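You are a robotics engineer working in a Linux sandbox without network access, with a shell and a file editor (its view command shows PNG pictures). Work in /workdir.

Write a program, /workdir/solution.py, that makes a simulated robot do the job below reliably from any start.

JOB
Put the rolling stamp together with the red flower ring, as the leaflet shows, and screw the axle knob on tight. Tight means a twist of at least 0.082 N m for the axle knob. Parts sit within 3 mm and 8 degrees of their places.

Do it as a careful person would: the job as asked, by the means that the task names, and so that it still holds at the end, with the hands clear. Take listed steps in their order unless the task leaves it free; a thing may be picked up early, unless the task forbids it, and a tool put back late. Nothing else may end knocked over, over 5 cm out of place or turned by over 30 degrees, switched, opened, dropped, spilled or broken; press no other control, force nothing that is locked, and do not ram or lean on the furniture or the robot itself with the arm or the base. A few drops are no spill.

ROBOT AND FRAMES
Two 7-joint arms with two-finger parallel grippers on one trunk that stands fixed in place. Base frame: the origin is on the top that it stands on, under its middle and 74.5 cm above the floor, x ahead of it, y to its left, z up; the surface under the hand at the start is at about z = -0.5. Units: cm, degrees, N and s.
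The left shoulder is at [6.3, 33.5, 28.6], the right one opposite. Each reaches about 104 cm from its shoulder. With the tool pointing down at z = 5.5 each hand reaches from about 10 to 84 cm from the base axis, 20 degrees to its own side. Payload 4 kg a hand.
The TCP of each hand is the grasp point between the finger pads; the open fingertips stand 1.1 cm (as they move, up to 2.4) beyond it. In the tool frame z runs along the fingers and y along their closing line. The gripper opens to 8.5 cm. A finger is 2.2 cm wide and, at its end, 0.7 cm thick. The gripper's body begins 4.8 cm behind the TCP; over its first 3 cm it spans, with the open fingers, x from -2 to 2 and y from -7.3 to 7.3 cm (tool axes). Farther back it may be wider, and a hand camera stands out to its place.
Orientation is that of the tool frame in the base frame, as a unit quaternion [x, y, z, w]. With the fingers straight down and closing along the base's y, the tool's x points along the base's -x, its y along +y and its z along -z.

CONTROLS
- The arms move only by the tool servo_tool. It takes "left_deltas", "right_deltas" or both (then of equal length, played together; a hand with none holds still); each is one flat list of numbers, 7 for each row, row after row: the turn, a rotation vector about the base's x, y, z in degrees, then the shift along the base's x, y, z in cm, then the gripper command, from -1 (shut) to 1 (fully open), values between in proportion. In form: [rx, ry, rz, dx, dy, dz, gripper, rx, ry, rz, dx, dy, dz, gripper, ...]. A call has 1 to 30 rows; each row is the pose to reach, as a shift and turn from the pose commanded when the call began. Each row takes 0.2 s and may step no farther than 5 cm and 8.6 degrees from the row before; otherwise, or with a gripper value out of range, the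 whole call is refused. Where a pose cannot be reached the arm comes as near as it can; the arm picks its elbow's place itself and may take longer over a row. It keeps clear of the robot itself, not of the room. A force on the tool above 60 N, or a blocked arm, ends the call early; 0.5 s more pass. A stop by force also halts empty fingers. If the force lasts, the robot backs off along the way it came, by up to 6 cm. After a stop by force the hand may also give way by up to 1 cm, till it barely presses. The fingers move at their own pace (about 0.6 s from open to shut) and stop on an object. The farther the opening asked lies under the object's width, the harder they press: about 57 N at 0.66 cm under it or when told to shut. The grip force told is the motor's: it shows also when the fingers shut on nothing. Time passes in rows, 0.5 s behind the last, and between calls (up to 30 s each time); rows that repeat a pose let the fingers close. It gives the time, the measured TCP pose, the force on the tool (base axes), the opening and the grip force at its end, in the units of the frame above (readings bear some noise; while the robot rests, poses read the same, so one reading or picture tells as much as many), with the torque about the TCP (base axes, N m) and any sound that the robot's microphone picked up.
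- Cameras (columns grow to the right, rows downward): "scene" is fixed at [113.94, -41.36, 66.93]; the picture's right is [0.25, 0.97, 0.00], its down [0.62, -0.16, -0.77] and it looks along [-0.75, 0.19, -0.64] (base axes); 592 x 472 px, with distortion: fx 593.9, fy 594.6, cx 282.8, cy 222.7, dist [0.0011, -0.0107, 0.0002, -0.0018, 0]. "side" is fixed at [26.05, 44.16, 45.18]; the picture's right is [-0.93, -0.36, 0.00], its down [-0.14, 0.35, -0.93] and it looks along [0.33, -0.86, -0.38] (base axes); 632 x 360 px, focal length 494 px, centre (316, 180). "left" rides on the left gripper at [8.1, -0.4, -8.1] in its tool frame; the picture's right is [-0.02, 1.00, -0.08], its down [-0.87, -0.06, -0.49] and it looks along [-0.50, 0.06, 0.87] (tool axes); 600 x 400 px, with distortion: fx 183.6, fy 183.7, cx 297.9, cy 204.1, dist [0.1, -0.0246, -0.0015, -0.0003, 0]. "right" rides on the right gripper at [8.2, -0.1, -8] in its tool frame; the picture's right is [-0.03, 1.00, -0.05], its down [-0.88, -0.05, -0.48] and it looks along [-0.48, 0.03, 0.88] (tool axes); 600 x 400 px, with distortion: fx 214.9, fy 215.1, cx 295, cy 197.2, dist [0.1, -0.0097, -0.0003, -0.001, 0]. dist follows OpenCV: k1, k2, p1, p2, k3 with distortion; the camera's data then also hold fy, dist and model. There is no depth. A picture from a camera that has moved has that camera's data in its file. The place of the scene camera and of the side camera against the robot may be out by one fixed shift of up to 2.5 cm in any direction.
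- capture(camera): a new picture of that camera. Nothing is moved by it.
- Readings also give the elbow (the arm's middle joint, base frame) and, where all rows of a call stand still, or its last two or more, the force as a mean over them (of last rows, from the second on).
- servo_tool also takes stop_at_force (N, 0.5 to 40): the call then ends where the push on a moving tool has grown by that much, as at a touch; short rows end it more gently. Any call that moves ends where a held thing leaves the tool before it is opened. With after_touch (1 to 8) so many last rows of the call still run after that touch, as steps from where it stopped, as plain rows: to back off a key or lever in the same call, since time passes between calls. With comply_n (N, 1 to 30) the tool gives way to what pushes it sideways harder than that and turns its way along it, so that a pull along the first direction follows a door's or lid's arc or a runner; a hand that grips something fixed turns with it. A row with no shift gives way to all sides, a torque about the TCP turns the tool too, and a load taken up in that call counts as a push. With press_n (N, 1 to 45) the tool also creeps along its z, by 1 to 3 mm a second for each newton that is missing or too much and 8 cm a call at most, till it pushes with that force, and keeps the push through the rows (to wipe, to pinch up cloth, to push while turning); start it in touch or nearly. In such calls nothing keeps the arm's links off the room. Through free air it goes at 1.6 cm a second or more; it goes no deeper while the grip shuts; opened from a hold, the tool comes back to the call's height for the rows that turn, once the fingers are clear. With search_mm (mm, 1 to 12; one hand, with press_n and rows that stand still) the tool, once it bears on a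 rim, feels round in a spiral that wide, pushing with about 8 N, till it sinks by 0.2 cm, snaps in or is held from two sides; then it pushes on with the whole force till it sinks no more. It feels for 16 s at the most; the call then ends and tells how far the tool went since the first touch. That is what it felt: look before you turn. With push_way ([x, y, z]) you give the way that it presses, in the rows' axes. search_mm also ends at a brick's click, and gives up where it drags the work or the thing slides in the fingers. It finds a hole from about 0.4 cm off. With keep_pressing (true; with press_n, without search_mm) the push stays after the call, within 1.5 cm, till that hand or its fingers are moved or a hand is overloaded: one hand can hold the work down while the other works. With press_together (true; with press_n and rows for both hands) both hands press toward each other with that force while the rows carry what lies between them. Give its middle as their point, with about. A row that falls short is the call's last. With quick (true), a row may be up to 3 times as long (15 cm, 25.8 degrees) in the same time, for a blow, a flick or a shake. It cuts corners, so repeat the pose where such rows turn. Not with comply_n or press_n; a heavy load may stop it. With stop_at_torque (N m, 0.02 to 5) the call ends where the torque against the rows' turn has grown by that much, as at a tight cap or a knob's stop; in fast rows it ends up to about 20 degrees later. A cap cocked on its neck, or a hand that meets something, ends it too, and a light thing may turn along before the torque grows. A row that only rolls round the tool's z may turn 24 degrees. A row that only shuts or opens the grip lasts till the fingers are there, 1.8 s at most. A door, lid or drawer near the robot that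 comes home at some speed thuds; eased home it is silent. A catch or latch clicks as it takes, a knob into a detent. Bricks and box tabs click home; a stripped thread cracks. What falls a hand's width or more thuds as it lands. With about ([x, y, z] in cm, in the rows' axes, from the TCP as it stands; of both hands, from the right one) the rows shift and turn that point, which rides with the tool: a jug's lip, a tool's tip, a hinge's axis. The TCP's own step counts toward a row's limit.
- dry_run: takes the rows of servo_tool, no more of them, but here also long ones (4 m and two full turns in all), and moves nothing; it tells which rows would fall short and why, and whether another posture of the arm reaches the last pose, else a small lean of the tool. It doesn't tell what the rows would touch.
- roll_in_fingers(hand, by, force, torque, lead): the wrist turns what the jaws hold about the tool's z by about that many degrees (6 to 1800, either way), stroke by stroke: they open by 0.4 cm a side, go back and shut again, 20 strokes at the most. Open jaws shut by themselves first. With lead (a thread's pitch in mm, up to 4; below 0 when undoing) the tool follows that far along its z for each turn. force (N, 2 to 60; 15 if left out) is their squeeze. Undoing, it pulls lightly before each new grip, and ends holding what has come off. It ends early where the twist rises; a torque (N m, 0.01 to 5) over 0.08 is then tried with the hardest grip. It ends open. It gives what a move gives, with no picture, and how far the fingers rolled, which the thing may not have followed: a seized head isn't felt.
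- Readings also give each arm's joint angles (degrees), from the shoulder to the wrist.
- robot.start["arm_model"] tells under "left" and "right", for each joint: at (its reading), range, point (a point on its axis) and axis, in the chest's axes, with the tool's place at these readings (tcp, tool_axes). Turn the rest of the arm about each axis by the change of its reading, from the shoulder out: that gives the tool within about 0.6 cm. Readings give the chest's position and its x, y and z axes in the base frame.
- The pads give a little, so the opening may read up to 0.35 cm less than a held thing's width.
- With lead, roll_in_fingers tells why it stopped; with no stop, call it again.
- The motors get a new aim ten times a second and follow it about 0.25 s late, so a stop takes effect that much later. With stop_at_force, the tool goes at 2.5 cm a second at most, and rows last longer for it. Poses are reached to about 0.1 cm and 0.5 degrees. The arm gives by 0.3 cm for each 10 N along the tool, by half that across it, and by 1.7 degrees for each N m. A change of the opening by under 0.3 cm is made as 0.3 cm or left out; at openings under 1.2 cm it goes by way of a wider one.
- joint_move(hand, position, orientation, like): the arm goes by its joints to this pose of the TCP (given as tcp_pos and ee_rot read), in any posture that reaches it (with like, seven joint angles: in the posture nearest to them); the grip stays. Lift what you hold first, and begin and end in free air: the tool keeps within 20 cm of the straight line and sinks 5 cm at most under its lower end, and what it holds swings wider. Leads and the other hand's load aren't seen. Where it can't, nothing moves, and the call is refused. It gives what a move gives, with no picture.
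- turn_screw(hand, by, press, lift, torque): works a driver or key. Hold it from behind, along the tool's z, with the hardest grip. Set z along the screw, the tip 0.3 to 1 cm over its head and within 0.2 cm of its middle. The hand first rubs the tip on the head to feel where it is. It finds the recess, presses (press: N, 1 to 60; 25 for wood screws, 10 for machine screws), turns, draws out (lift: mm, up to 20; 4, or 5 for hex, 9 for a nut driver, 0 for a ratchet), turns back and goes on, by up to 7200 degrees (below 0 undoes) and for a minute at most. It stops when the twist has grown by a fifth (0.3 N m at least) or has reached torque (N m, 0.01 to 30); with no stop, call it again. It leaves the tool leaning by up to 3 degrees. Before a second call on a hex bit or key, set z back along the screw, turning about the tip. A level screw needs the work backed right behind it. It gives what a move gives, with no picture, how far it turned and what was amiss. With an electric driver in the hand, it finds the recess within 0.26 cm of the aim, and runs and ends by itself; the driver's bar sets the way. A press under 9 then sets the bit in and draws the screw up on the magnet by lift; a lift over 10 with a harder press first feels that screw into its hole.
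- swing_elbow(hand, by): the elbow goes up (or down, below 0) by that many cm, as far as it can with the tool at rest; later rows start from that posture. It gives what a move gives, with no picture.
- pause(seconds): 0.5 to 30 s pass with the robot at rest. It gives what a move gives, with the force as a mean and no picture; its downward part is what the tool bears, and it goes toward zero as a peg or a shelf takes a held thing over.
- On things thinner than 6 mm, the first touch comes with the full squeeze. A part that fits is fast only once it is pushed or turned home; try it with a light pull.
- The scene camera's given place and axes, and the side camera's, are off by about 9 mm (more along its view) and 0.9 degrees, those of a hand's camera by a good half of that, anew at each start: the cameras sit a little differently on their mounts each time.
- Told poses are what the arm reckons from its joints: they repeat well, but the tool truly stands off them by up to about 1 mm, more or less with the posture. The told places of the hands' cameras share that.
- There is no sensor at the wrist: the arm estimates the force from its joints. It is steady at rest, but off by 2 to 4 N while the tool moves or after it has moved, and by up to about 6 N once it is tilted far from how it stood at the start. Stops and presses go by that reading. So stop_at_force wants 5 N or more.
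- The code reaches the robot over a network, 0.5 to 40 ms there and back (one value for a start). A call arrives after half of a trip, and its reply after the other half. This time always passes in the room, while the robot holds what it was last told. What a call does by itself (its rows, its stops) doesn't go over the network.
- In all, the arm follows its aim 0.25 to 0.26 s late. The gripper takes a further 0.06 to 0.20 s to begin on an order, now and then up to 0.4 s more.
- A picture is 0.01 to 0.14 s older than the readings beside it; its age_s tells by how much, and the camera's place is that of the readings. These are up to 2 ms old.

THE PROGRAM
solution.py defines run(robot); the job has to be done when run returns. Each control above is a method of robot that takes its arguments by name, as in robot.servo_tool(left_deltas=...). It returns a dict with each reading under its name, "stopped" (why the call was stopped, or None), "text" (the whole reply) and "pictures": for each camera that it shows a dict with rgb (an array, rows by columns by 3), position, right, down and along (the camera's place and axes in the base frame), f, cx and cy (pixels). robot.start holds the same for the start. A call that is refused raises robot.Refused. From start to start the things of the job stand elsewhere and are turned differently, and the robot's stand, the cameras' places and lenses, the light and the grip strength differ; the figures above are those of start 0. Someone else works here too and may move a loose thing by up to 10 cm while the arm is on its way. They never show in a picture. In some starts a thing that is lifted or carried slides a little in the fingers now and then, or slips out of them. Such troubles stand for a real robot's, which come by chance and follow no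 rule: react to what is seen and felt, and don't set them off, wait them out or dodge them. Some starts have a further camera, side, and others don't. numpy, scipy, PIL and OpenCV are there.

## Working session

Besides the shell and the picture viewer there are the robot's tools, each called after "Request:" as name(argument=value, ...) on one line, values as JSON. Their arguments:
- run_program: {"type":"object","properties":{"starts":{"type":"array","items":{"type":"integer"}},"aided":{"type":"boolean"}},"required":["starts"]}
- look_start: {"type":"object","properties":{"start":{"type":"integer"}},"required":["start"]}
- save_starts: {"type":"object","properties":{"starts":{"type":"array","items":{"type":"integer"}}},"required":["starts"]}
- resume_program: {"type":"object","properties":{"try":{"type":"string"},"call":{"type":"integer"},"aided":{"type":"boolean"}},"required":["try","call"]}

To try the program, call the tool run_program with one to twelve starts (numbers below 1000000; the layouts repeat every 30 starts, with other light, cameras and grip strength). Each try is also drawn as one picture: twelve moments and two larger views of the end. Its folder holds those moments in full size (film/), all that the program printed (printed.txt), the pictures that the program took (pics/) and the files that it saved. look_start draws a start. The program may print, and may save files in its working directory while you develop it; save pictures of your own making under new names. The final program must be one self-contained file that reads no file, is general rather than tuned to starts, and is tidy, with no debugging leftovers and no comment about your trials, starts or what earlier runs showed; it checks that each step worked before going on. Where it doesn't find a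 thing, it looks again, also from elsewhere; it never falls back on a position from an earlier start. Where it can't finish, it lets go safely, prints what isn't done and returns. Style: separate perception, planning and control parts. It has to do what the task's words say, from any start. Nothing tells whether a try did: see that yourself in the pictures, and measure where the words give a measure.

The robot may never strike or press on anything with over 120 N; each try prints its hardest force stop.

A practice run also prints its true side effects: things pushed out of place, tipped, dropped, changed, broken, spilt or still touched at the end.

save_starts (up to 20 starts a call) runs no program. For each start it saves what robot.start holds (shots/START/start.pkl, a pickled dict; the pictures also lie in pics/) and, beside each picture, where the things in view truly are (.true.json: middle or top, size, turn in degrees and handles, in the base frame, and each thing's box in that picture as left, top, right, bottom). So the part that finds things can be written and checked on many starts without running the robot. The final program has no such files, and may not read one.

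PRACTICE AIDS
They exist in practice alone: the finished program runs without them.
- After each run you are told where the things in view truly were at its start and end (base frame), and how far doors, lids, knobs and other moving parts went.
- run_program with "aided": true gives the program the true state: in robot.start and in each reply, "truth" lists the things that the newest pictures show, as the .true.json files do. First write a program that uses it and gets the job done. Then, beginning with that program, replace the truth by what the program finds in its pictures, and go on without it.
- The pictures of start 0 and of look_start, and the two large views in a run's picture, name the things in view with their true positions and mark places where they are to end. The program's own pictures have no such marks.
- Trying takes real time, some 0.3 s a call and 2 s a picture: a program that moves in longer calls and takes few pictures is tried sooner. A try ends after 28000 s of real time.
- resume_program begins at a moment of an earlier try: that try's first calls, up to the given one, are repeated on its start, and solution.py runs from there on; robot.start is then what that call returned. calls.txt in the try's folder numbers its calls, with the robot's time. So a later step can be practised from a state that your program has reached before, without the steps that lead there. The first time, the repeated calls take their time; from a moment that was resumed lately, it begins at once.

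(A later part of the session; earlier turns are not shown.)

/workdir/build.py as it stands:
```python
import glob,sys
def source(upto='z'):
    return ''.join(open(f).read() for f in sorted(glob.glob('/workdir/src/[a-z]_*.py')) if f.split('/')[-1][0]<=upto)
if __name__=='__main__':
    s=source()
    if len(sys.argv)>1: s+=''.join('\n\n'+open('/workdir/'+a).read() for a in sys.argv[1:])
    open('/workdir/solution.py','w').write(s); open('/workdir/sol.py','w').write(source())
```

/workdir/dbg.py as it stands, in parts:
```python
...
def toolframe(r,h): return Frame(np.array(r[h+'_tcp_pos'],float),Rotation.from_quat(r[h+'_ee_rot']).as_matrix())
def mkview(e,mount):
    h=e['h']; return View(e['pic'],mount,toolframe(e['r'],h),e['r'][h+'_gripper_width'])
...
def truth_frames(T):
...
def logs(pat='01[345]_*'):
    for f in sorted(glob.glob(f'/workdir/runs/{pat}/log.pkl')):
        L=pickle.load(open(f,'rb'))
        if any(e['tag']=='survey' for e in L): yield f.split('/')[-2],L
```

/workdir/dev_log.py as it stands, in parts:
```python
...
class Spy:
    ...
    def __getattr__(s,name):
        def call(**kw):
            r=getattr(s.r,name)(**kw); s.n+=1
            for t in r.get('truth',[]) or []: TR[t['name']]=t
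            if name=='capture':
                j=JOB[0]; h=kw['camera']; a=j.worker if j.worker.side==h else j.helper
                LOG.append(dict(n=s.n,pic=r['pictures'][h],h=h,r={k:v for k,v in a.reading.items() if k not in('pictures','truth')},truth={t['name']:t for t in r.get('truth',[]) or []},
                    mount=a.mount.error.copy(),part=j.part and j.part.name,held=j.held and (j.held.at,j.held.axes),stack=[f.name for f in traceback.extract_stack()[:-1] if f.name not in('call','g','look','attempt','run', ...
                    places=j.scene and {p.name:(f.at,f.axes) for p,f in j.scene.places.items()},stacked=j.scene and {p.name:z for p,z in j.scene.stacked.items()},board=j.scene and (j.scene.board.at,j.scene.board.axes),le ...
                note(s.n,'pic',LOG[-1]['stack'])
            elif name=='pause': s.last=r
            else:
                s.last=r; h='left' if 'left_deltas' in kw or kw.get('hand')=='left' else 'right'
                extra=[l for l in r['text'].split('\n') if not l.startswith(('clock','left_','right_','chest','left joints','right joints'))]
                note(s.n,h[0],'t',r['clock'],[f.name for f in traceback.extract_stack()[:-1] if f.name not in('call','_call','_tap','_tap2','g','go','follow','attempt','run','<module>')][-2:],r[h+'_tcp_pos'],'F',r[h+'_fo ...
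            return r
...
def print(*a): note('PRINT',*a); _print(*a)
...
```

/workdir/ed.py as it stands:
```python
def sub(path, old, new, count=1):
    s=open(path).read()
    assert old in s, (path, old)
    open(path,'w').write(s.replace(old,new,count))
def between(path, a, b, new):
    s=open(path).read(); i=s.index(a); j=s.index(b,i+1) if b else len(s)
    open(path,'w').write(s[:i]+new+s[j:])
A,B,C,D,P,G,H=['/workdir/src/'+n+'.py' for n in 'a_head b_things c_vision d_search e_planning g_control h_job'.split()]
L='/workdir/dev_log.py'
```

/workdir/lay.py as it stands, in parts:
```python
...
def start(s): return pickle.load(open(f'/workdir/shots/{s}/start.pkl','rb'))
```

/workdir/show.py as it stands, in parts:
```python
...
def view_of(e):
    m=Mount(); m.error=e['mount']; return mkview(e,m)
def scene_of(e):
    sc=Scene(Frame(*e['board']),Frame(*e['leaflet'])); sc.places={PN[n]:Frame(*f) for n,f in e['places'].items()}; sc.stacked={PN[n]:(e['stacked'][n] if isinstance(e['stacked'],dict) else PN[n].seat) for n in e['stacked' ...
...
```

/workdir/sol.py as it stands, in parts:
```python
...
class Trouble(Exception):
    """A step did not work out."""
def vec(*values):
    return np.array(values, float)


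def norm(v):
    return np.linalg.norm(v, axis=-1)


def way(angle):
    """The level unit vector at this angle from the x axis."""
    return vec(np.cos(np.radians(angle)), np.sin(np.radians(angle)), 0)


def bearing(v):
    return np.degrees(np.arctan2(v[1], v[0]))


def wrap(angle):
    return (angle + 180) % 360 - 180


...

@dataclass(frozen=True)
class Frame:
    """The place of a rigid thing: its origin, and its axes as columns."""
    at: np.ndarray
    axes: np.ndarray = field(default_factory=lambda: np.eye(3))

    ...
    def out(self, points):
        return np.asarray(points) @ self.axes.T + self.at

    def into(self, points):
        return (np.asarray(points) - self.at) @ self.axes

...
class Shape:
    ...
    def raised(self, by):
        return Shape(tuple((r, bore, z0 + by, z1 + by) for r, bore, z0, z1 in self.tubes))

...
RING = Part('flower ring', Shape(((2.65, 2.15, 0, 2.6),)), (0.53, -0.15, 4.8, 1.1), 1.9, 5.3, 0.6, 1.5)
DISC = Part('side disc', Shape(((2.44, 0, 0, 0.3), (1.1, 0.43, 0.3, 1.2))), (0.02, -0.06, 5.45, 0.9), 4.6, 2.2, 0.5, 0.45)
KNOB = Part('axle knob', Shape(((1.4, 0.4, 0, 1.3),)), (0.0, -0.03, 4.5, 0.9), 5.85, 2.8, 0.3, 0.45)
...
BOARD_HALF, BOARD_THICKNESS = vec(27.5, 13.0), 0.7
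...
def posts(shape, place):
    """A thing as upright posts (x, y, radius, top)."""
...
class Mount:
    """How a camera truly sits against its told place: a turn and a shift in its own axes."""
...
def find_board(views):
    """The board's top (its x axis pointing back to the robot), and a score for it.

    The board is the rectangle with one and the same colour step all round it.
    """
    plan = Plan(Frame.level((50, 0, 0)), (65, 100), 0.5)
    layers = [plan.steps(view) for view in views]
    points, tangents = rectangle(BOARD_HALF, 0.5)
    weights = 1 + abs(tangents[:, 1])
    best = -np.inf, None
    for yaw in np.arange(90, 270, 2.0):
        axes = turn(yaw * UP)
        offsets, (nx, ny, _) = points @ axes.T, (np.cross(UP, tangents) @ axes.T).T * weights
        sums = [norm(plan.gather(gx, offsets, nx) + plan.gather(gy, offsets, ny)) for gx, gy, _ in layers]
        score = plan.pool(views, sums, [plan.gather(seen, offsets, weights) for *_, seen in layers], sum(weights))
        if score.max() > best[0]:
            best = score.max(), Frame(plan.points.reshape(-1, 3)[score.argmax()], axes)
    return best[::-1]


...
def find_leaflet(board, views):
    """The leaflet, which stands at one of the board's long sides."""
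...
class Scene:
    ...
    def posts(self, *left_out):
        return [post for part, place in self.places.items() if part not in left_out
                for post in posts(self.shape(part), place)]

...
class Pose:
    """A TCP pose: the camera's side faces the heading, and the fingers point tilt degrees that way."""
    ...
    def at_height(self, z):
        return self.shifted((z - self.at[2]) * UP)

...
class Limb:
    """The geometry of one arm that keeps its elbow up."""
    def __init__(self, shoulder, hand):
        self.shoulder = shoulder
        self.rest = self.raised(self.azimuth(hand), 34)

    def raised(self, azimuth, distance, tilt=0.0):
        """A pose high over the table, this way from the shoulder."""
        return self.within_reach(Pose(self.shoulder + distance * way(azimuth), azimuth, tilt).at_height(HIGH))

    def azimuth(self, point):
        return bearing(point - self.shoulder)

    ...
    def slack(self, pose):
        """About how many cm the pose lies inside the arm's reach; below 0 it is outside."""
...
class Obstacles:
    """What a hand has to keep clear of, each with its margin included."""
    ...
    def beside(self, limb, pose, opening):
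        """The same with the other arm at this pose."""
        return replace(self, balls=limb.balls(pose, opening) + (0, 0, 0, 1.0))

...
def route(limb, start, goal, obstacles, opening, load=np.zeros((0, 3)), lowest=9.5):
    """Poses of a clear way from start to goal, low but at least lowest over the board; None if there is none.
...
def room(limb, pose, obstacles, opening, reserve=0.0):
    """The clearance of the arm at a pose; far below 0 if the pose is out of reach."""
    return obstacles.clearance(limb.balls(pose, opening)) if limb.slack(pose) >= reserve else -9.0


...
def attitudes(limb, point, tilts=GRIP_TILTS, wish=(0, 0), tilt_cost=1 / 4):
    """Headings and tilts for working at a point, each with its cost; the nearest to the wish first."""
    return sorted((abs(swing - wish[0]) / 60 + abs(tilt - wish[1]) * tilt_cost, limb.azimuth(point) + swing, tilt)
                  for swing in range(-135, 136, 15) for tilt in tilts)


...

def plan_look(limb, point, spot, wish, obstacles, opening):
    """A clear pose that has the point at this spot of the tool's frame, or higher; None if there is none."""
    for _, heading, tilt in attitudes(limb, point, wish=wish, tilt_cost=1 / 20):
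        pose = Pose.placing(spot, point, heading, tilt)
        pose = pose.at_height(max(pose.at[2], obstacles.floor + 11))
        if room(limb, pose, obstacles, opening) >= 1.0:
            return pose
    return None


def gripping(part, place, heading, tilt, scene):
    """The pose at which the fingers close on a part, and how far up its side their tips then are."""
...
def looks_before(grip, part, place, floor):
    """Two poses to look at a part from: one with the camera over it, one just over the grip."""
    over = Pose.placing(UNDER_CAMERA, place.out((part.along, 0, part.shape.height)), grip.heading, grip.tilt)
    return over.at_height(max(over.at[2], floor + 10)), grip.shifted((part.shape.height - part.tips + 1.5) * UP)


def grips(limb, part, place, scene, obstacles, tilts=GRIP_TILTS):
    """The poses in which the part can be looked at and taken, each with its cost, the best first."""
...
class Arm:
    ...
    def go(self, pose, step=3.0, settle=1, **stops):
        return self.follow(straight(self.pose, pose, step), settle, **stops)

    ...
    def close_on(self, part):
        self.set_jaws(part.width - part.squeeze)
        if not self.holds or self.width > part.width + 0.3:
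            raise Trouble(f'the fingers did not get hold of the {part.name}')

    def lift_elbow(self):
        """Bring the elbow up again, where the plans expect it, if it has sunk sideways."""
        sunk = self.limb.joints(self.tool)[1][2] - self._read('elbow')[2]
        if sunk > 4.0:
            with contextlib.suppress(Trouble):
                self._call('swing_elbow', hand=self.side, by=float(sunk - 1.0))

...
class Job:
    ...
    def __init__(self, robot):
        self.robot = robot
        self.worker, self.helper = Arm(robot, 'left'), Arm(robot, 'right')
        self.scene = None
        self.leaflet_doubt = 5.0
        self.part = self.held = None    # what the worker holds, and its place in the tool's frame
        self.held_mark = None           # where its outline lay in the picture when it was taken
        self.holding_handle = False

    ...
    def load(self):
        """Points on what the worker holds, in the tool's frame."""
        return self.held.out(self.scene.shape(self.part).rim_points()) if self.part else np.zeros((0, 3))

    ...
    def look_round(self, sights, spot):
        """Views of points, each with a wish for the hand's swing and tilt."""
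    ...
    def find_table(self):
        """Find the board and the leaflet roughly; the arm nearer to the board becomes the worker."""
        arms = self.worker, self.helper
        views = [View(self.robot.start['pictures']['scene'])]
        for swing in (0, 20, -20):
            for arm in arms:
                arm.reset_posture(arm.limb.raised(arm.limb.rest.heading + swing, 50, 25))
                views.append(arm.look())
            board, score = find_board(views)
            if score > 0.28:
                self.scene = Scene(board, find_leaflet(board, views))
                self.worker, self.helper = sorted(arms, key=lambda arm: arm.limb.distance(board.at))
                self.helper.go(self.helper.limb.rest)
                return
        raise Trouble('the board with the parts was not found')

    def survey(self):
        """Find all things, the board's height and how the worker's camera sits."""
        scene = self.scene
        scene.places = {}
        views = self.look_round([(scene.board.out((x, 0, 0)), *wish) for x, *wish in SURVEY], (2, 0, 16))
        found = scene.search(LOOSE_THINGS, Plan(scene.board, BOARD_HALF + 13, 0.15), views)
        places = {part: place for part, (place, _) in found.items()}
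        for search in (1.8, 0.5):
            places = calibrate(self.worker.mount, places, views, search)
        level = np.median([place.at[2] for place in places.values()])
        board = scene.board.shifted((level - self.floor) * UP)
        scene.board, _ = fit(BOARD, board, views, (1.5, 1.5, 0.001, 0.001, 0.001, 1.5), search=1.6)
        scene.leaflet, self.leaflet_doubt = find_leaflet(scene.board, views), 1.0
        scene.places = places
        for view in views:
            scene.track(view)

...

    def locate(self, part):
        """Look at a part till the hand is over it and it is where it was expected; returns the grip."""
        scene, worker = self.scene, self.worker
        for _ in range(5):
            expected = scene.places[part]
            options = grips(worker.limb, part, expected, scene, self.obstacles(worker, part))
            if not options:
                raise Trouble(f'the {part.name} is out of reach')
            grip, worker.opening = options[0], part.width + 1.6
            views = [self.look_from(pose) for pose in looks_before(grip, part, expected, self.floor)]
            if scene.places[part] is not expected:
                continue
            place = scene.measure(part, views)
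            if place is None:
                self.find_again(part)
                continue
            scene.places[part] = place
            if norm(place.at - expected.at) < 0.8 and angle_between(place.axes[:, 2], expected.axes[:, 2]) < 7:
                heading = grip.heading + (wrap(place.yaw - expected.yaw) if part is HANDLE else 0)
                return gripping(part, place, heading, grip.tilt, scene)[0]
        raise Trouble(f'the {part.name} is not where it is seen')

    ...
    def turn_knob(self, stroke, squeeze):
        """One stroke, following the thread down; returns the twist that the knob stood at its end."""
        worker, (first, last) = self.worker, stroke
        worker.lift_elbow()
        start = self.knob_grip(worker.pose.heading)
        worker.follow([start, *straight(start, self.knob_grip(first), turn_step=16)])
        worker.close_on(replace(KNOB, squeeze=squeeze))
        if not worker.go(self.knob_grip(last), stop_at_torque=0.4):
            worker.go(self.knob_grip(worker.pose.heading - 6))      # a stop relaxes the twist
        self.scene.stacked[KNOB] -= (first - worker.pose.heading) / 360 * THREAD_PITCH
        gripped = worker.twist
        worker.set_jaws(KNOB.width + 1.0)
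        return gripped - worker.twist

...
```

```bash
cd /workdir; for s in 0 1 3 11; do echo == $s; grep TURN runs/025_start$s/trace.txt | awk '{printf "%s/%s ", $3,$5}'; echo; grep -c lift_elbow runs/025_start$s/trace.txt;  grep -E "TAP|PRESS" runs/025_start$s/trace.txt | cut -c1-60 | tr -s ' ' | tr '\n' ';'; echo; done; grep -B7 TURN runs/025_start0/trace.txt | tail -28 | cut -c1-190
```

```text
== 0
-0.010/6.60 -0.040/6.55 0.000/6.49 0.020/6.44 0.070/6.39 0.040/6.34 0.010/6.29 0.080/6.23 -0.110/6.18 0.010/6.13 -0.130/6.08 0.000/6.03 -0.010/5.97 0.140/5.92 0.420/5.87 0.170/5.81 
3
 TAP spacer ok [-0.039 0.026 6.06 ] [0.4 1.4 1.9]; PRESS gap 0.02 {'stop_at_force': 8}; TAP drum ok [-9.00e-03 -4.00e-03 6.14e+00] [0.6 1. 1.4]; PRESS gap 0.02 {'stop_at_force': 8}; TAP flower ring ok [ 0.016 -0.009 4.05 ] [-0.3 1.7 0. ; PRESS gap 0.04 {'stop_at_force': 8}; TAP side disc ok [-0.067 -0.033 6.15 ] [0.8 2.2 0.1]; PRESS gap 0.03 {'stop_at_force': 8}; TAP axle knob BLOCKED [-0.032 -0.058 6.66 ] [0.3 1.1 6.7; PRESS gap 0.03 {'stop_at_force': 8}; PRESS gap 0.09 {'stop_at_force': 8};
== 1
-0.010/6.60 -0.050/6.55 0.090/6.49 -0.040/6.44 0.050/6.39 -0.010/6.34 0.020/6.29 0.020/6.23 -0.070/6.18 0.050/6.13 0.020/6.08 0.020/6.03 0.000/5.97 0.030/5.92 0.300/5.90 0.070/5.89 0.110/5.89 0.210/5.88 0.310/5.88 
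1
 TAP spacer ok [-5.00e-03 3.30e-02 6.13e+00] [-0.7 0.3 ; PRESS gap 0.00 {'stop_at_force': 8}; TAP drum ok [-0.01 0.021 6.12 ] [-1.3 -0.3 -0.1]; PRESS gap 0.02 {'stop_at_force': 8}; TAP flower ring ok [-1.00e-03 -1.80e-02 4.07e+00] [ 0.3 ; PRESS gap 0.05 {'stop_at_force': 8}; TAP side disc ok [ 0.012 -0.043 6.02 ] [-1.1 -0.7 -0.9]; PRESS gap 0.03 {'stop_at_force': 8}; TAP axle knob ok [0.081 0.021 6.61 ] [-0.1 -0.8 3.6]; PRESS gap 0.00 {'stop_at_force': 8}; PRESS gap 0.06 {'stop_at_force': 8};
== 3
-0.020/6.60 0.000/6.55 0.000/6.49 0.000/6.44 0.030/6.39 -0.020/6.34 0.060/6.29 0.030/6.23 0.000/6.18 0.050/6.13 0.050/6.08 -0.010/6.03 0.010/5.97 0.020/5.92 0.300/5.87 0.050/5.86 0.130/5.81 0.040/5.80 0.250/5.79 0.170/5.79 
2
 TAP spacer ok [ 0.009 -0.027 6.13 ] [ 0.9 -0.3 0.4]; PRESS gap 0.04 {'stop_at_force': 8}; TAP drum ok [-0.032 -0.009 6.07 ] [ 1.1 -0.4 0.9]; PRESS gap 0.00 {'stop_at_force': 8}; TAP flower ring ok [-0.054 -0.033 4.05 ] [ 0. -0.3 1.5; PRESS gap 0.05 {'stop_at_force': 8}; TAP side disc ok [-2.00e-03 -5.00e-02 6.11e+00] [-0.3 -0; PRESS gap 0.02 {'stop_at_force': 8}; TAP axle knob ok [0.024 0.022 6.62 ] [-0.6 -0.1 5.3]; PRESS gap 0.00 {'stop_at_force': 8}; PRESS gap 0.06 {'stop_at_force': 8};
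== 11
-0.010/6.60 0.020/6.55 0.000/6.49 0.020/6.44 0.040/6.39 0.000/6.34 -0.010/6.29 0.030/6.23 0.000/6.18 0.020/6.13 0.010/6.08 0.010/6.03 -0.020/5.97 -0.020/5.92 0.560/5.90 0.060/5.89 0.090/5.89 0.040/5.88 0.150/5.88 0.460/5.87 0.120/5.87 0.400/5.87 0.160/5.86 
5
 TAP spacer ok [6.0e-03 2.3e-02 6.1e+00] [ 0.4 1.8 -0.5]; PRESS gap 0.02 {'stop_at_force': 8}; TAP drum ok [0.01 0.038 6.08 ] [-1.9 1.6 -1.9]; PRESS gap 0.03 {'stop_at_force': 8}; TAP flower ring ok [ 0.013 -0.064 4.03 ] [-0.6 1. -0.2; PRESS gap 0.03 {'stop_at_force': 8}; TAP side disc ok [ 0.016 -0.051 6.06 ] [ 0.8 2.3 -1.4]; PRESS gap 0.04 {'stop_at_force': 8}; TAP axle knob ok [0.039 0.02 6.64 ] [-2.7 0.1 2.5]; PRESS gap 0.03 {'stop_at_force': 8}; PRESS gap 0.05 {'stop_at_force': 8};
210 r t 390.0 ['turn_knob', 'set_jaws'] [54.93, -29.68, 8.94] F [-0.2, 1.7, 1.0] T 0.11 el 60.9 w 3.84 0.0  []
   TURN twist -0.130 height 6.08
211 r t 393.2 ['tighten_knob', 'turn_knob'] [54.87, -29.65, 8.82] F [0.7, 1.2, 1.5] T -0.01 el 54.89 w 3.84 0.2  []
212 r t 394.7 ['close_on', 'set_jaws'] [54.96, -29.64, 8.93] F [0.0, 0.1, 4.3] T -0.05 el 54.91 w 2.72 16.4  []
213 r t 399.6 ['tighten_knob', 'turn_knob'] [54.89, -29.61, 8.86] F [-1.8, 4.0, 0.7] T 0.04 el 60.8 w 2.72 16.1  []
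214 r t 400.9 ['turn_knob', 'set_jaws'] [54.94, -29.7, 8.93] F [-1.2, 1.8, -0.2] T 0.04 el 60.8 w 3.84 0.2  []
   TURN twist 0.000 height 6.03
215 r t 404.0 ['tighten_knob', 'turn_knob'] [54.95, -29.67, 8.81] F [-0.3, 0.9, 0.3] T 0.03 el 54.59 w 3.84 0.0  []
216 r t 405.5 ['close_on', 'set_jaws'] [54.93, -29.66, 8.82] F [-0.2, 1.0, 0.3] T 0.04 el 54.59 w 2.72 17.2  []
217 r t 410.1 ['tighten_knob', 'turn_knob'] [54.9, -29.56, 8.76] F [-0.6, 3.1, 1.7] T -0.01 el 60.62 w 2.72 17.0  []
218 r t 411.6 ['turn_knob', 'set_jaws'] [54.92, -29.65, 8.86] F [0.5, 0.9, 1.9] T 0.0 el 60.62 w 3.84 0.0  []
   TURN twist -0.010 height 5.97
219 r t 414.7 ['tighten_knob', 'turn_knob'] [54.93, -29.68, 8.76] F [1.2, 0.7, 1.1] T 0.02 el 53.9 w 3.84 0.0  []
220 r t 416.6 ['close_on', 'set_jaws'] [54.92, -29.66, 8.77] F [0.9, 0.3, 1.3] T 0.04 el 54.0 w 2.68 16.4  []
221 r t 421.1 ['tighten_knob', 'turn_knob'] [54.88, -29.6, 8.73] F [-0.9, 4.4, 1.7] T -0.01 el 60.49 w 2.68 16.5  []
222 r t 422.4 ['turn_knob', 'set_jaws'] [54.93, -29.63, 8.74] F [-0.1, 0.8, 1.1] T -0.15 el 60.38 w 3.84 0.0  []
   TURN twist 0.140 height 5.92
223 r t 425.6 ['tighten_knob', 'turn_knob'] [54.97, -29.62, 8.72] F [1.0, 2.2, 0.5] T 0.1 el 51.01 w 3.84 0.0  []
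224 r t 426.9 ['close_on', 'set_jaws'] [54.94, -29.58, 8.7] F [1.2, 1.6, 0.8] T 0.09 el 51.01 w 2.68 16.9  []
225 r t 433.0 ['tighten_knob', 'turn_knob'] [54.94, -29.72, 8.7] F [-0.2, -1.2, -0.9] T 0.41 el 59.3 w 2.72 17.3  []
226 r t 434.3 ['turn_knob', 'set_jaws'] [54.94, -29.63, 8.68] F [-0.3, 1.1, -1.2] T -0.01 el 59.31 w 3.84 0.0  []
   TURN twist 0.420 height 5.87
227 r t 437.5 ['tighten_knob', 'turn_knob'] [54.89, -29.62, 8.65] F [1.2, 1.0, 0.5] T 0.11 el 46.2 w 3.84 0.1  []
228 r t 438.8 ['close_on', 'set_jaws'] [54.97, -29.63, 8.68] F [0.5, 1.6, 1.8] T 0.04 el 46.2 w 2.72 16.3  []
229 r t 445.8 ['tighten_knob', 'turn_knob'] [54.92, -29.7, 8.62] F [0.7, -1.0, 0.5] T 0.14 el 56.1 w 2.72 15.1 stopped in row 20 (right hand): the torque grew by the amount asked; t []
230 r t 446.7 ['tighten_knob', 'turn_knob'] [54.9, -29.68, 8.62] F [0.3, -0.8, 0.2] T 0.31 el 56.51 w 2.76 18.6  []
231 r t 448.0 ['turn_knob', 'set_jaws'] [54.92, -29.65, 8.64] F [1.4, 1.3, -0.1] T 0.14 el 56.5 w 3.8 0.0  []
   TURN twist 0.170 height 5.81
```

```bash
cd /workdir && export OMP_NUM_THREADS=1 && grep -h "\['[^]]*\]$" runs/02[2-5]*/trace.txt | grep -v " pic " | cut -c1-250 | head -5; cat > t12.py <<'E'
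from show import *
import sol
def setup(run,k=-1):
    e=load(run)[k]; sc=scene_of(e); s=1 if e['h']=='left' else -1
    W=Limb(vec(6.3,33.5*s,28.6),vec(40,33*s,30)); H=Limb(vec(6.3,-33.5*s,28.6),vec(40,-40*s,30))
    ob=lambda *out: Obstacles(sc.board.at[2],np.array([(0,0,8,100),(6.3,33.5,4.6,20),(6.3,-33.5,4.6,20)]+sc.posts(*out)),sc.leaflet,1.0)
    return e,sc,W,H,ob
if __name__=='__main__':
  e,sc,W,H,ob=setup('025_start2'); part=RING; pl=sc.places[part]; print({p.name:(f.at.round(1),round(f.tilt)) for p,f in sc.places.items()},sc.leaflet.at,sc.leaflet.yaw)
  R=[]
  for c,h,t in attitudes(W,pl.at):
    g,tips=gripping(part,pl,h,t,sc); o=part.width+1.6
    R.append(([round(room(W,p,ob(part),o),2) for p in (g,*looks_before(g,part,pl,sc.board.at[2]))],round(h),t,round(tips,2)))
  for r in sorted(R,key=lambda r:-min(r[0]))[:6]: print(r)
  for r in sorted(R,key=lambda r:-r[0][0])[:6]: print(r)
  e,sc,W,H,ob=setup('025_start16'); part=DISC; pl=sc.places[part]; print(pl.at,pl.tilt,bearing(pl.axes[:,2]))
  for g in grips(W,part,pl,sc,ob(part))[:5]: print(g,[round(room(W,p,ob(),3.8),2) for p in looks_before(g,part,pl,sc.board.at[2])],[round(W.slack(p),2) for p in looks_before(g,part,pl,sc.board.at[2])])
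E
python t12.py; tail -32 runs/025_start16/trace.txt | head -12 | cut -c1-200
```

```text
327 l t 552.8 ['tighten_knob', 'turn_knob'] [52.88, 24.56, 8.93] F [1.2, 0.2, 1.8] T 0.05 w 2.76 17.7 stopped in row 11 (left hand): the torque grew by the amount asked; the commanded pose is now the measured one ['stopped in row 11 (left hand): the 
337 l t 565.5 ['tighten_knob', 'turn_knob'] [52.82, 24.57, 8.93] F [-1.1, 0.1, -0.7] T -0.03 w 2.81 17.3 stopped in row 4 (left hand): the torque grew by the amount asked; the commanded pose is now the measured one ['stopped in row 4 (left hand): the
347 l t 578.2 ['tighten_knob', 'turn_knob'] [52.9, 24.66, 8.96] F [1.3, 1.1, 0.7] T 0.02 w 2.81 19.4 stopped in row 8 (left hand): the torque grew by the amount asked; the commanded pose is now the measured one ['stopped in row 8 (left hand): the tor
357 l t 591.4 ['tighten_knob', 'turn_knob'] [52.83, 24.53, 8.86] F [1.5, -1.4, -0.4] T 0.0 w 2.81 19.2 stopped in row 8 (left hand): the torque grew by the amount asked; the commanded pose is now the measured one ['stopped in row 8 (left hand): the t
377 l t 629.6 ['tighten_knob', 'turn_knob'] [52.81, 24.63, 8.88] F [-0.1, -0.9, 0.1] T 0.01 w 2.81 18.8 stopped in row 20 (left hand): the torque grew by the amount asked; the commanded pose is now the measured one ['stopped in row 20 (left hand): th
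{'axle knob': (array([53.5, 51.5,  0.1]), 0), 'flower ring': (array([27.8, 36.7,  0.2]), 0), 'side disc': (array([21.2, 34. ,  0.1]), 0), 'dot ring': (array([66.6, 48. ,  0.1]), 0), 'handle': (array([44.1, 43.1,  0.1]), 0)} [38.21126938 48.20256581 -0.59036618] 58.98648453909194
([np.float64(-3.22), np.float64(1.96), np.float64(-1.58)], -37, -45, np.float64(0.95))
([np.float64(-3.42), np.float64(0.42), np.float64(-1.81)], -37, -37, np.float64(0.9))
([np.float64(-3.44), np.float64(-0.98), np.float64(-2.02)], -37, -30, np.float64(0.85))
([np.float64(-3.44), np.float64(1.74), np.float64(-1.8)], -22, -45, np.float64(0.95))
([np.float64(-3.45), np.float64(-3.02), np.float64(-2.25)], -37, -20, np.float64(0.8))
([np.float64(-3.68), np.float64(0.22), np.float64(-2.03)], -22, -37, np.float64(0.9))
([np.float64(-3.22), np.float64(1.96), np.float64(-1.58)], -37, -45, np.float64(0.95))
([np.float64(-3.42), np.float64(0.42), np.float64(-1.81)], -37, -37, np.float64(0.9))
([np.float64(-3.44), np.float64(-0.98), np.float64(-2.02)], -37, -30, np.float64(0.85))
([np.float64(-3.44), np.float64(1.74), np.float64(-1.8)], -22, -45, np.float64(0.95))
([np.float64(-3.45), np.float64(-3.02), np.float64(-2.25)], -37, -20, np.float64(0.8))
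([np.float64(-3.62), -9.0, np.float64(-2.33)], -37, -10, np.float64(0.75))
[42.7071873   6.84112831  0.3657711 ] 0.0 0.0
Pose(at=array([42.7071873 ,  6.84112831,  3.27798018]), heading=np.float64(47.934281043592655), tilt=0, roll=0.0) [np.float64(8.9), np.float64(1.94)] [np.float64(21.91), np.float64(17.1)]
Pose(at=array([42.7071873 ,  6.84112831,  3.27798018]), heading=np.float64(32.934281043592655), tilt=0, roll=0.0) [np.float64(8.88), np.float64(1.94)] [np.float64(22.23), np.float64(17.1)]
Pose(at=array([42.7071873 ,  6.84112831,  3.27798018]), heading=np.float64(62.934281043592655), tilt=0, roll=0.0) [np.float64(8.88), np.float64(1.94)] [np.float64(22.23), np.float64(17.1)]
Pose(at=array([42.7071873 ,  6.84112831,  3.27798018]), heading=np.float64(17.934281043592655), tilt=0, roll=0.0) [np.float64(8.82), np.float64(1.94)] [np.float64(22.86), np.float64(17.1)]
Pose(at=array([42.7071873 ,  6.84112831,  3.27798018]), heading=np.float64(77.93428104359265), tilt=0, roll=0.0) [np.float64(8.82), np.float64(1.94)] [np.float64(22.86), np.float64(17.1)]
PRINT the right hand has no clear way; trying again
126 r t 219.0 ['look_from', 'travel'] [35.38, -1.12, 10.45] F [0.4, -1.5, 0.4] T 0.14 el 66.89 w 3.84 0.1  []
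127 pic ['take_upright', 'take', 'locate', 'look_from']
128 r t 220.4 ['release', 'set_jaws'] [35.38, -1.11, 10.45] F [0.4, -1.5, 0.4] T 0.13 el 66.89 w 4.96 0.1  []
129 r t 221.3 ['release', 'rise'] [35.4, -1.03, 11.94] F [0.4, -1.8, -2.6] T -0.05 el 67.48 w 4.96 0.0  []
130 r t 222.2 ['release', 'rise'] [35.35, -1.1, 12.45] F [0.5, -2.0, -3.2] T 0.07 el 67.71 w 4.96 0.0  []
PRINT the right hand has no clear way; trying again
131 r t 223.7 ['look_from', 'travel'] [35.36, -1.09, 10.38] F [-0.4, -1.2, 0.9] T 0.12 el 66.89 w 3.84 0.2  []
132 pic ['take_upright', 'take', 'locate', 'look_from']
133 r t 225.0 ['release', 'set_jaws'] [35.36, -1.08, 10.48] F [-0.2, -1.2, -0.3] T 0.04 el 66.89 w 4.96 0.0  []
134 r t 226.0 ['release', 'rise'] [35.4, -1.1, 11.91] F [-0.1, -0.9, -1.5] T 0.08 el 67.51 w 4.96 0.0  []
135 r t 226.9 ['release', 'rise'] [35.42, -1.08, 12.4] F [0.9, -0.7, -1.9] T 0.04 el 67.7 w 4.96 0.1  []
```

```bash
cd /workdir && export OMP_NUM_THREADS=1 && grep -h "\['stopped[^]]*\]$" runs/02[2-5]*/trace.txt | sed 's/.*\[.stopped//' | sed 's/in row [0-9]*//' | sort | uniq -c | cut -c1-400; cat > t13.py <<'E'
from t12 import *
e,sc,W,H,ob=setup('025_start16'); part=DISC; pl=sc.places[part]
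g=grips(W,part,pl,sc,ob(part))[0]; a,b=looks_before(g,part,pl,sc.board.at[2]); print(a,b)
print(route(W,a,b,ob(),3.8) is None, e['r']['left_tcp_pos'],e['r']['left_elbow'],e['r']['left_ee_rot'])
H.rest=Pose(vec(*e['r']['left_tcp_pos']),toolframe(e['r'],'left').yaw); print(H.rest)
o=ob().beside(H,H.rest,8.5); print(room(W,a,o,3.8),room(W,b,o,3.8),room(W,g,o,3.8),room(W,b.at_height(10),o,3.8))
L=load('025_start2')
for e in L[:12]:
    print(e['n'],e['board'] and (e['board'][0].round(1),round(Frame(*e['board']).yaw),e['leaflet'][0].round(1),round(Frame(*e['leaflet']).yaw)),[(t['centre'],t['yaw']) for n,t in e['truth'].items() if 'leaf' in n])
E
python t13.py; python show.py 025_start2 0 14
```

```text
      5   (left hand): the torque grew by the amount asked; the commanded pose is now the measured one']
Pose(at=array([37.21333029,  0.75363826, 10.5657711 ]), heading=np.float64(47.934281043592655), tilt=0, roll=0.0) Pose(at=array([42.7071873 ,  6.84112831,  5.47798018]), heading=np.float64(47.934281043592655), tilt=0, roll=0.0)
False [32.36, 11.53, 34.05] [8.59, 31.6, 70.59] [0.943, -0.334, 0.002, -0.001]
Pose(at=array([32.36, 11.53, 34.05]), heading=np.float64(-39.00743251412651), tilt=0.0, roll=0.0)
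-3.557060585398049 -5.640272102583581 -4.21173720905813 -5.926154761770285
3 None []
6 None []
9 (array([49.5, 42. ,  0. ]), -140, array([67.3, 23.9, -0.7]), -152) [([72.7, 20.7, 12.7], -151.0)]
11 (array([49.5, 42. ,  0. ]), -140, array([67.3, 23.9, -0.7]), -152) [([72.7, 20.7, 12.7], -151.0)]
13 (array([49.5, 42. ,  0. ]), -140, array([67.3, 23.9, -0.7]), -152) [([72.7, 20.7, 12.7], -151.0)]
15 (array([49.5, 42. ,  0. ]), -140, array([67.3, 23.9, -0.7]), -152) [([72.7, 20.7, 12.7], -151.0)]
18 (array([49.5, 42. ,  0. ]), -140, array([67.3, 23.9, -0.7]), -152) [([72.7, 20.7, 12.7], -151.0)]
20 (array([49.5, 42. ,  0. ]), -140, array([67.3, 23.9, -0.7]), -152) [([72.7, 20.7, 12.7], -151.0)]
22 (array([49.5, 42. ,  0. ]), -140, array([67.3, 23.9, -0.7]), -152) [([72.7, 20.7, 12.7], -151.0)]
24 (array([49.5, 42. ,  0. ]), -140, array([67.3, 23.9, -0.7]), -152) [([72.7, 20.7, 12.7], -151.0)]
26 (array([49.1, 42.1,  0.1]), -139, array([38.2, 48.2, -0.6]), 59) []
28 (array([49.1, 42.1,  0.1]), -139, array([38.2, 48.2, -0.6]), 59) [([72.7, 20.7, 12.7], -151.0)]
```

View /workdir/v/a.png

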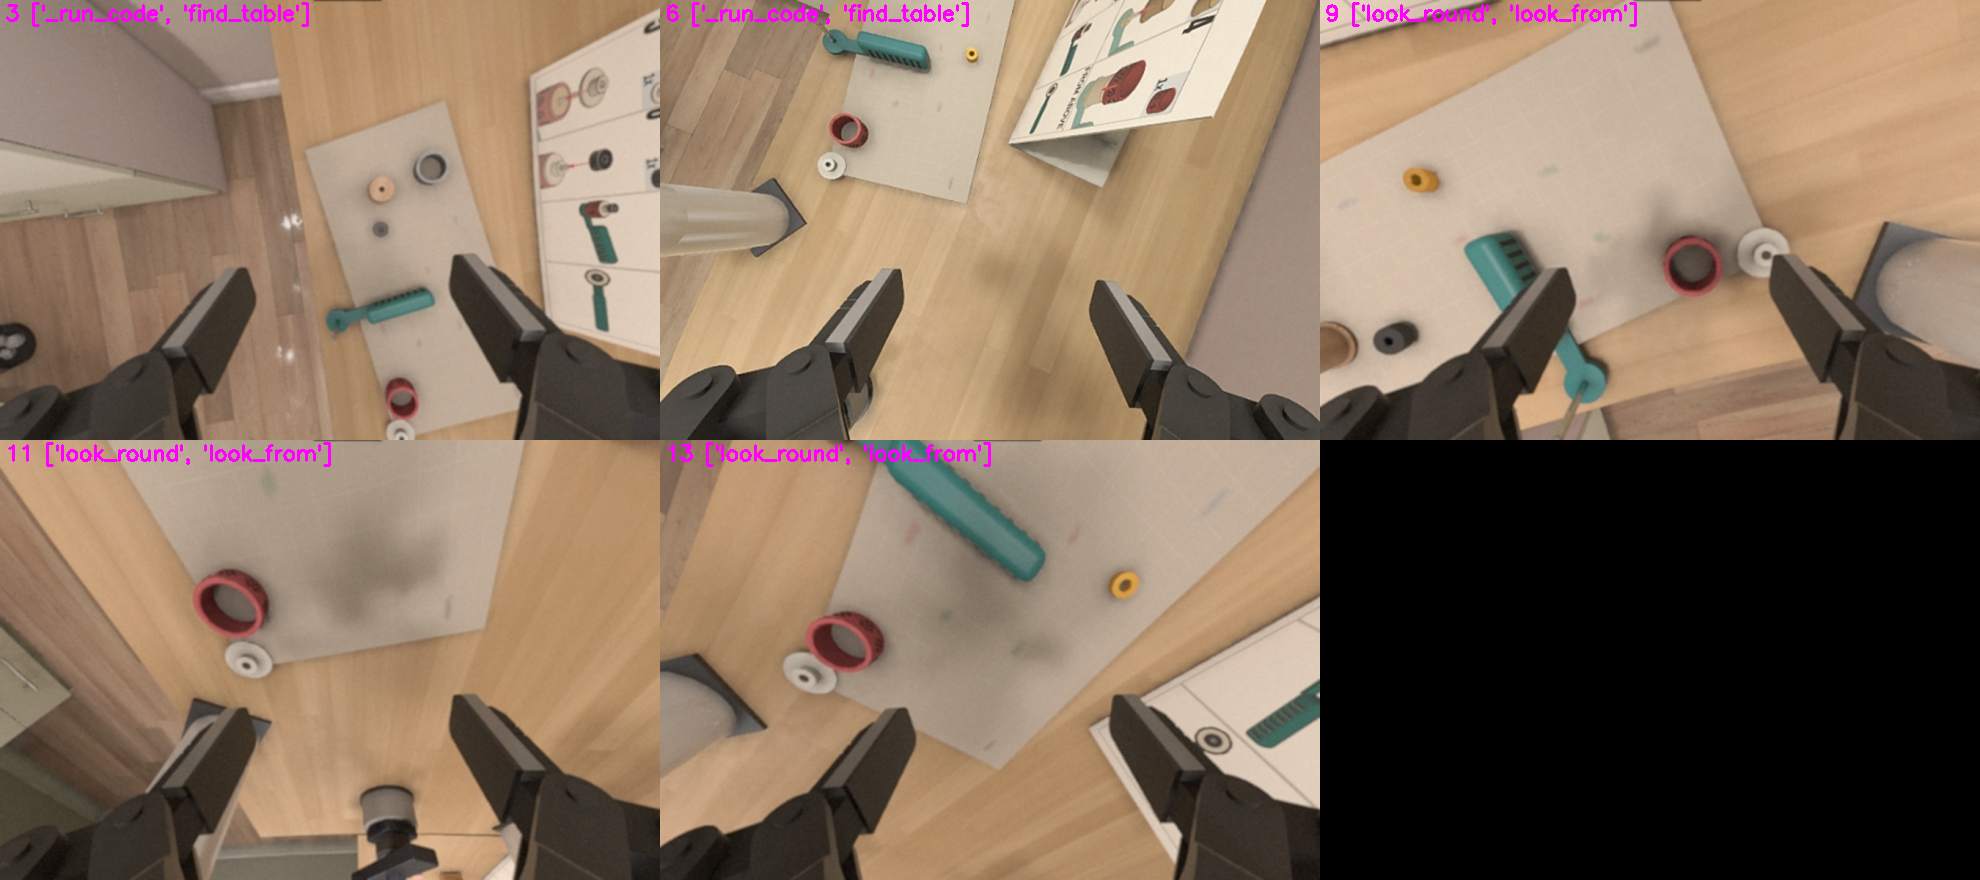

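```bash
cd /workdir && export OMP_NUM_THREADS=1 && cat t7.py; ls runs/01[345]_*/log.pkl 2>/dev/null | wc -l; cat > t13.py <<'E'
from show import *
import json
for s in range(30):
    st=pickle.load(open(f'shots/{s}/start.pkl','rb')); T={}
    for f in glob.glob(f'shots/{s}/pics/*.true.json'):
        J=json.load(open(f)); J=J if isinstance(J,list) else J.get('things')
        T.update({t['name']:t for t in J})
    F=truth_frames(T); b=F['project board']; l=F.get('rolling stamp leaflet')
    az=[round(bearing(vec(*st[h+'_tcp_pos'])-(6.3,y,0))) for h,y in(('left',33.5),('right',-33.5))]
    print(s,b.at[:2].round(),round(wrap(b.yaw-180)),l and (b.into(l.at)[:2].round(),round(wrap(l.yaw-b.yaw))),az)
E
python t13.py
```

```text
from dbg import *
import time, lay, sys
class R: pass
def world(s):
    T={}
    for k in (s,s+30):
        try: T={**lay.truth(k),**T}
        except Exception: pass
    for name,L in LOGS:
        if int(name.split('start')[1])%30==s: T={**L[-1]['truth'],**T}
    F=truth_frames(T); r=R(); r.start=lay.start(s)
    if 'project board' not in F or 'rolling stamp leaflet' not in F: return None
    sc=Scene(F['project board'],F['rolling stamp leaflet']); sc.places={NAMES[n]:f for n,f in F.items() if n in NAMES}
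    arms=sorted((Arm(r,h) for h in('left','right')),key=lambda a:a.limb.distance(sc.board.at))
    return sc,arms
LOGS=[(n,L[-1:]) for n,L in logs()]
def obst(sc,arms,*out):
    P=sc.posts(*out)+[(0,0,8,100)]+[(*a.limb.shoulder[:2],4.6,20) for a in arms]
    return Obstacles(sc.board.at[2],np.array(P),sc.leaflet,1.0)
if __name__=='__main__':
  for s in range(30):
    W=world(s)
    if W is None: print(s,'no truth'); continue
    sc,arms=W; w,o=arms; t=time.time()
    park=o.limb.rest
    st=plan_station(w.limb,o.limb,sc.places[HANDLE],sc,obst(sc,arms,HANDLE)); msg=''
    if st is None:
        r=plan_relocation(w.limb,o.limb,sc,obst(sc,arms,HANDLE))
        if r is None: msg='NO STATION'
        else:
            old=sc.places[HANDLE]; sc.places[HANDLE]=r[1]; msg='move %.0f cm %.0f deg (tilt %d)'%(norm(r[1].at-old.at),wrap(r[1].yaw-old.yaw),r[0].tilt)
            st=plan_station(w.limb,o.limb,sc.places[HANDLE],sc,obst(sc,arms,HANDLE))
    if st: msg+=' stroke %.0f hold tilt %d'%(st.stroke[0]-st.stroke[1],st.hold.tilt)
    G=[]
    for part in ASSEMBLY_ORDER:
        if part not in sc.places: G.append('?'); continue
        ob=obst(sc,arms,part).beside(o.limb,park,8.5); g=grips(w.limb,part,sc.places[part],sc,ob); 
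        txt='NONE(%.0f)'%w.limb.distance(sc.places[part].at) if not g else '%d'%g[0].tilt
        if g and g[0].tilt: txt+='' if plan_lay_down(w.limb,part,g[0].frame.inverse()@sc.places[part],sc,ob) else 'NOLAY'
        G.append(txt); del sc.places[part]
    print(s,w.side,msg,G,'%.1fs'%(time.time()-t))
27
0 [ 52. -31.] -50 (array([-5., 19.]), 7) [-37, -22]
1 [ 60. -20.] -32 (array([-0., 18.]), 1) [-35, -8]
2 [49. 42.] 41 None [26, 52]
3 [42. 48.] 29 (array([-5., 22.]), 4) [40, 50]
4 [45. 25.] 11 (array([-2., 20.]), -5) [26, 50]
5 [ 59. -14.] -35 (array([-1., 22.]), 3) [-32, 10]
6 [41. 49.] 37 (array([16., 18.]), 3) [26, 53]
7 [52. 31.] 19 (array([ 3., 24.]), -4) [23, 49]
8 [ 55. -25.] -38 (array([-7., 19.]), -8) [-39, -14]
9 [54. 22.] 8 (array([ 4., 17.]), -2) [23, 47]
10 [ 54. -27.] -40 (array([ 1., 21.]), -7) [-40, -26]
11 [ 66. -19.] -38 (array([ 7., 23.]), 8) [-41, 1]
12 [42. 18.] -2 (array([ 6., 22.]), 13) [26, 49]
13 [40. 46.] 27 (array([ 1., 25.]), 3) [20, 52]
14 [43. 44.] 37 (array([12., 24.]), 6) [37, 53]
15 [62. 17.] -2 (array([ 2., 18.]), 3) [0, 44]
16 [ 62. -17.] -28 (array([-3., 21.]), -3) [-40, 9]Traceback (most recent call last):
  File "/workdir/t13.py", line 8, in <module>
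    F=truth_frames(T); b=F['project board']; l=F.get('rolling stamp leaflet')
                         ~^^^^^^^^^^^^^^^^^
KeyError: 'project board'
```

```bash
cd /workdir && export OMP_NUM_THREADS=1 && cat > e.py <<'E'
from ed import *
sub(P,"def plan_look(",'''def plan_rest(limb, scene):
    """Where an idle arm waits: away from the board, but never swung to the leaflet's side, where a wall may be."""
    sense = np.sign(np.cross(scene.leaflet.axes[:, 1], way(limb.rest.heading))[2])
    aside = limb.raised(limb.rest.heading + 40 * sense, REST_DISTANCE)
    return max((limb.rest, aside), key=lambda pose: norm(pose.at - scene.board.at))


def plan_look(''')
sub(P,"self.raised(self.azimuth(hand), 34)","self.raised(self.azimuth(hand), REST_DISTANCE)")
sub(P,"\n\n\n@dataclass(frozen=True)\nclass Pose","\nREST_DISTANCE = 34.0\n\n\n@dataclass(frozen=True)\nclass Pose")
sub(H,"""                self.helper.go(self.helper.limb.rest)
""","""                self.helper.limb.rest = plan_rest(self.helper.limb, self.scene)
                self.helper.go(self.helper.limb.rest)
                self.overviews = views[1:]
""")
sub(H,"""        self.leaflet_doubt = 5.0
""","""        self.overviews = []
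        self.leaflet_doubt = 5.0
""")
sub(H,"""        scene.leaflet, self.leaflet_doubt = find_leaflet(scene.board, views), 1.0
""","""        before_leaflet = [(scene.leaflet.out((x, -9, 0)), swing, 20) for x, swing in ((-8, -45), (8, 45))]
        overviews = self.overviews + self.look_round(before_leaflet, (2, 0, 30))
        scene.leaflet, self.leaflet_doubt = find_leaflet(scene.board, views + overviews), 1.5
""")
sub(H,"""            options = grips(worker.limb, part, expected, scene, self.obstacles(worker, part))
            if not options:
                raise Trouble(f'the {part.name} is out of reach')
            grip, worker.opening = options[0], part.width + 1.6
""","""            grip, worker.opening = self.choose_grip(part), part.width + 1.6
""")
sub(H,"    def locate(self, part):",'''    def choose_grip(self, part):
        """The best grip on a part to which the worker has a clear way."""
        worker, place, obstacles = self.worker, self.scene.places[part], self.obstacles(self.worker)
        for grip in grips(worker.limb, part, place, self.scene, self.obstacles(worker, part)):
            stops = worker.pose, *looks_before(grip, part, place, self.floor)
            if all(route(worker.limb, *leg, obstacles, part.width + 1.6) for leg in zip(stops, stops[1:])):
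                return grip
        raise Trouble(f'the {part.name} is out of reach')

    def locate(self, part):''')
sub(D,"""        if score.max() > best[0]:
            best = score.max(), Frame(feet""","""        score[origins[:, 1] - half / 2 * abs(np.sin(np.radians(swing))) < BOARD_HALF[1] - 2] = 0   # on the board
        if score.max() > best[0]:
            best = score.max(), Frame(feet""")
sub(H,"""        worker.close_on(replace(KNOB""","""        worker.lift_elbow()
        worker.close_on(replace(KNOB""")
sub(H,"worker.pose.heading - 6))      # a stop","worker.pose.heading - 14))     # a stop")
sub(L,"[l for l in extra if 'sound' in l or 'hear' in l]","[l for l in extra if any(w in l for w in('sound','hear','thud','crack','microph'))] or ''")
E
python e.py; python build.py dev_log.py; cat > t13.py <<'E'
from show import *
def err(l,t): return t.into(l.at)[:2].round(1),round(wrap(l.yaw-t.yaw))
for name,L in logs():
    T={}
    for e in L: T.update(e['truth'])
    F=truth_frames(T)
    if 'rolling stamp leaflet' not in F: continue
    k=max(i for i,e in enumerate(L) if e['tag']=='survey')
    V=[mkview(e,Mount()) for e in L[:k+1]]
    print(name,len(V),L[0]['tag'],err(find_leaflet(F['project board'],V),F['rolling stamp leaflet']))
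for s in (0,1,2,3,11,16):
    L=load(f'025_start{s}'); T={}
    for e in L: T.update(e['truth'])
    F=truth_frames(T); E=[e for e in L[:10]]; h=L[-1]['h']
    for e in E: e['mount']=L[-1]['mount']*(e['h']==h)
    print(s,err(find_leaflet(Frame(*L[-1]['board']),[view_of(e) for e in E]),F['rolling stamp leaflet']),'first',err(Frame(*L[3]['leaflet']),F['rolling stamp leaflet']),'was',err(Frame(*L[-1]['leaflet']),F['rolling stamp leaflet']))
E
python t13.py
```

```text
Traceback (most recent call last):
  File "/workdir/t13.py", line 5, in <module>
    for e in L: T.update(e['truth'])
                         ~^^^^^^^^^
KeyError: 'truth'
```

```bash
cd /workdir && export OMP_NUM_THREADS=1 && sed -i "s/    for e in L: T.update(e\['truth'\])/    for e in L: T.update(e.get('truth',{}))/; s/for e in L\[:k+1\]\]/for e in L[:k+1] if 'pic' in e]/" t13.py && python t13.py 2>&1 | sed 's/array//g'
```

```text
013_start0 7 start (([-0.2,  0.4]), -1)
013_start3 7 start (([ 0.4, -1.1]), 0)
014_start31 7 start (([0.3, 0.3]), -1)
014_start34 7 start (([1.1, 0.1]), 1)
014_start35 7 start (([-0.3, -0.1]), 1)
014_start36 7 start (([-0.,  0.]), 1)
014_start37 7 start (([ 0.2, -0.1]), 0)
014_start38 7 start (([-0.4, -0.2]), -2)
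014_start39 7 start (([ 0.8, -0.1]), 0)
014_start40 7 start (([-2.4,  0.5]), 1)
014_start41 7 start (([ 0.1, -0.4]), 0)
014_start42 7 start (([-0.1, -0.3]), 1)
014_start43 7 start (([ 0.1, -0. ]), 1)
015_start44 7 start (([-0.2,  0.1]), -2)
015_start45 7 start (([1. , 0.9]), 1)
015_start46 7 start (([0.6, 0.1]), -1)
015_start48 7 start (([-0.2, -0. ]), -1)
015_start49 7 start (([-0.6,  0.6]), 0)
015_start50 7 start (([ 0.3, -0.5]), 0)
015_start51 7 start (([0.6, 0.2]), 0)
015_start52 7 start (([-0.2, -1. ]), 0)
015_start53 7 start (([-0.2,  0.2]), 1)
015_start54 7 start (([ 0.9, -0.2]), 1)
015_start55 7 start (([-0.1, -0.2]), 0)
0 (([-0.1,  0.4]), -1) first (([-0.8,  0.1]), 1) was (([-0.2, -0.4]), -1)
1 (([0.2, 0.3]), 1) first (([-0.3,  0.4]), -1) was (([ 0.2, -0.4]), 1)
2 (([-0. ,  0.1]), 0) first (([3.2, 4.2]), -1) was (([ 16.8, -31.1]), -150)
3 (([-0.1, -0.3]), 0) first (([-0.1, -0.9]), -1) was (([-0.1, -0.3]), 0)
11 (([0.1, 0.3]), 0) first (([0.1, 1.3]), 0) was (([ 0. , -0.4]), 0)
16 (([-0.,  0.]), 1) first (([-0.1,  0. ]), 1) was (([-0. , -0.7]), 1)
```

```bash
cd /workdir && export OMP_NUM_THREADS=1 && cat > e.py <<'E'
from ed import *
between(H,"        before_leaflet = [","        scene.places = places","        scene.leaflet, self.leaflet_doubt = find_leaflet(scene.board, self.overviews + views), 1.5\n")
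E
python e.py; grep -B1 TURN runs/025_start11/trace.txt | tail -2 | cut -c1-150; cat > solution.py <<'E'
def run(robot):
    for o in (2.5,2.3,2.1,1.5):
        g=o/8.5*2-1
        r=robot.servo_tool(right_deltas=[0,0,0,0,0,0,g]*3); T=[r['right_torque'][2]]; f=r['right_gripper_force']
        for k in range(9):
            r=robot.servo_tool(right_deltas=[0,0,-5,0,0,0,g]*2); T.append(r['right_torque'][2])
            x=[l for l in r['text'].split('\n') if not l.startswith(('clock','left_','right_','chest'))]
            if x: print(k,x)
        print(o,f,T)
        r=robot.servo_tool(right_deltas=[0,0,0,0,0,0,-0.1]*3); print('open',r['right_torque'][2])
        robot.servo_tool(right_deltas=[0,0,15,0,0,0,-0.1,0,0,30,0,0,0,-0.1,0,0,45,0,0,0,-0.1])
E
```

```text
313 r t 557.2 ['turn_knob', 'set_jaws'] [63.32, -4.25, 9.02] F [0.0, 1.5, -0.5] T 0.1 el 49.6 w 3.84 0.2  []
   TURN twist 0.160 height 5.86
```

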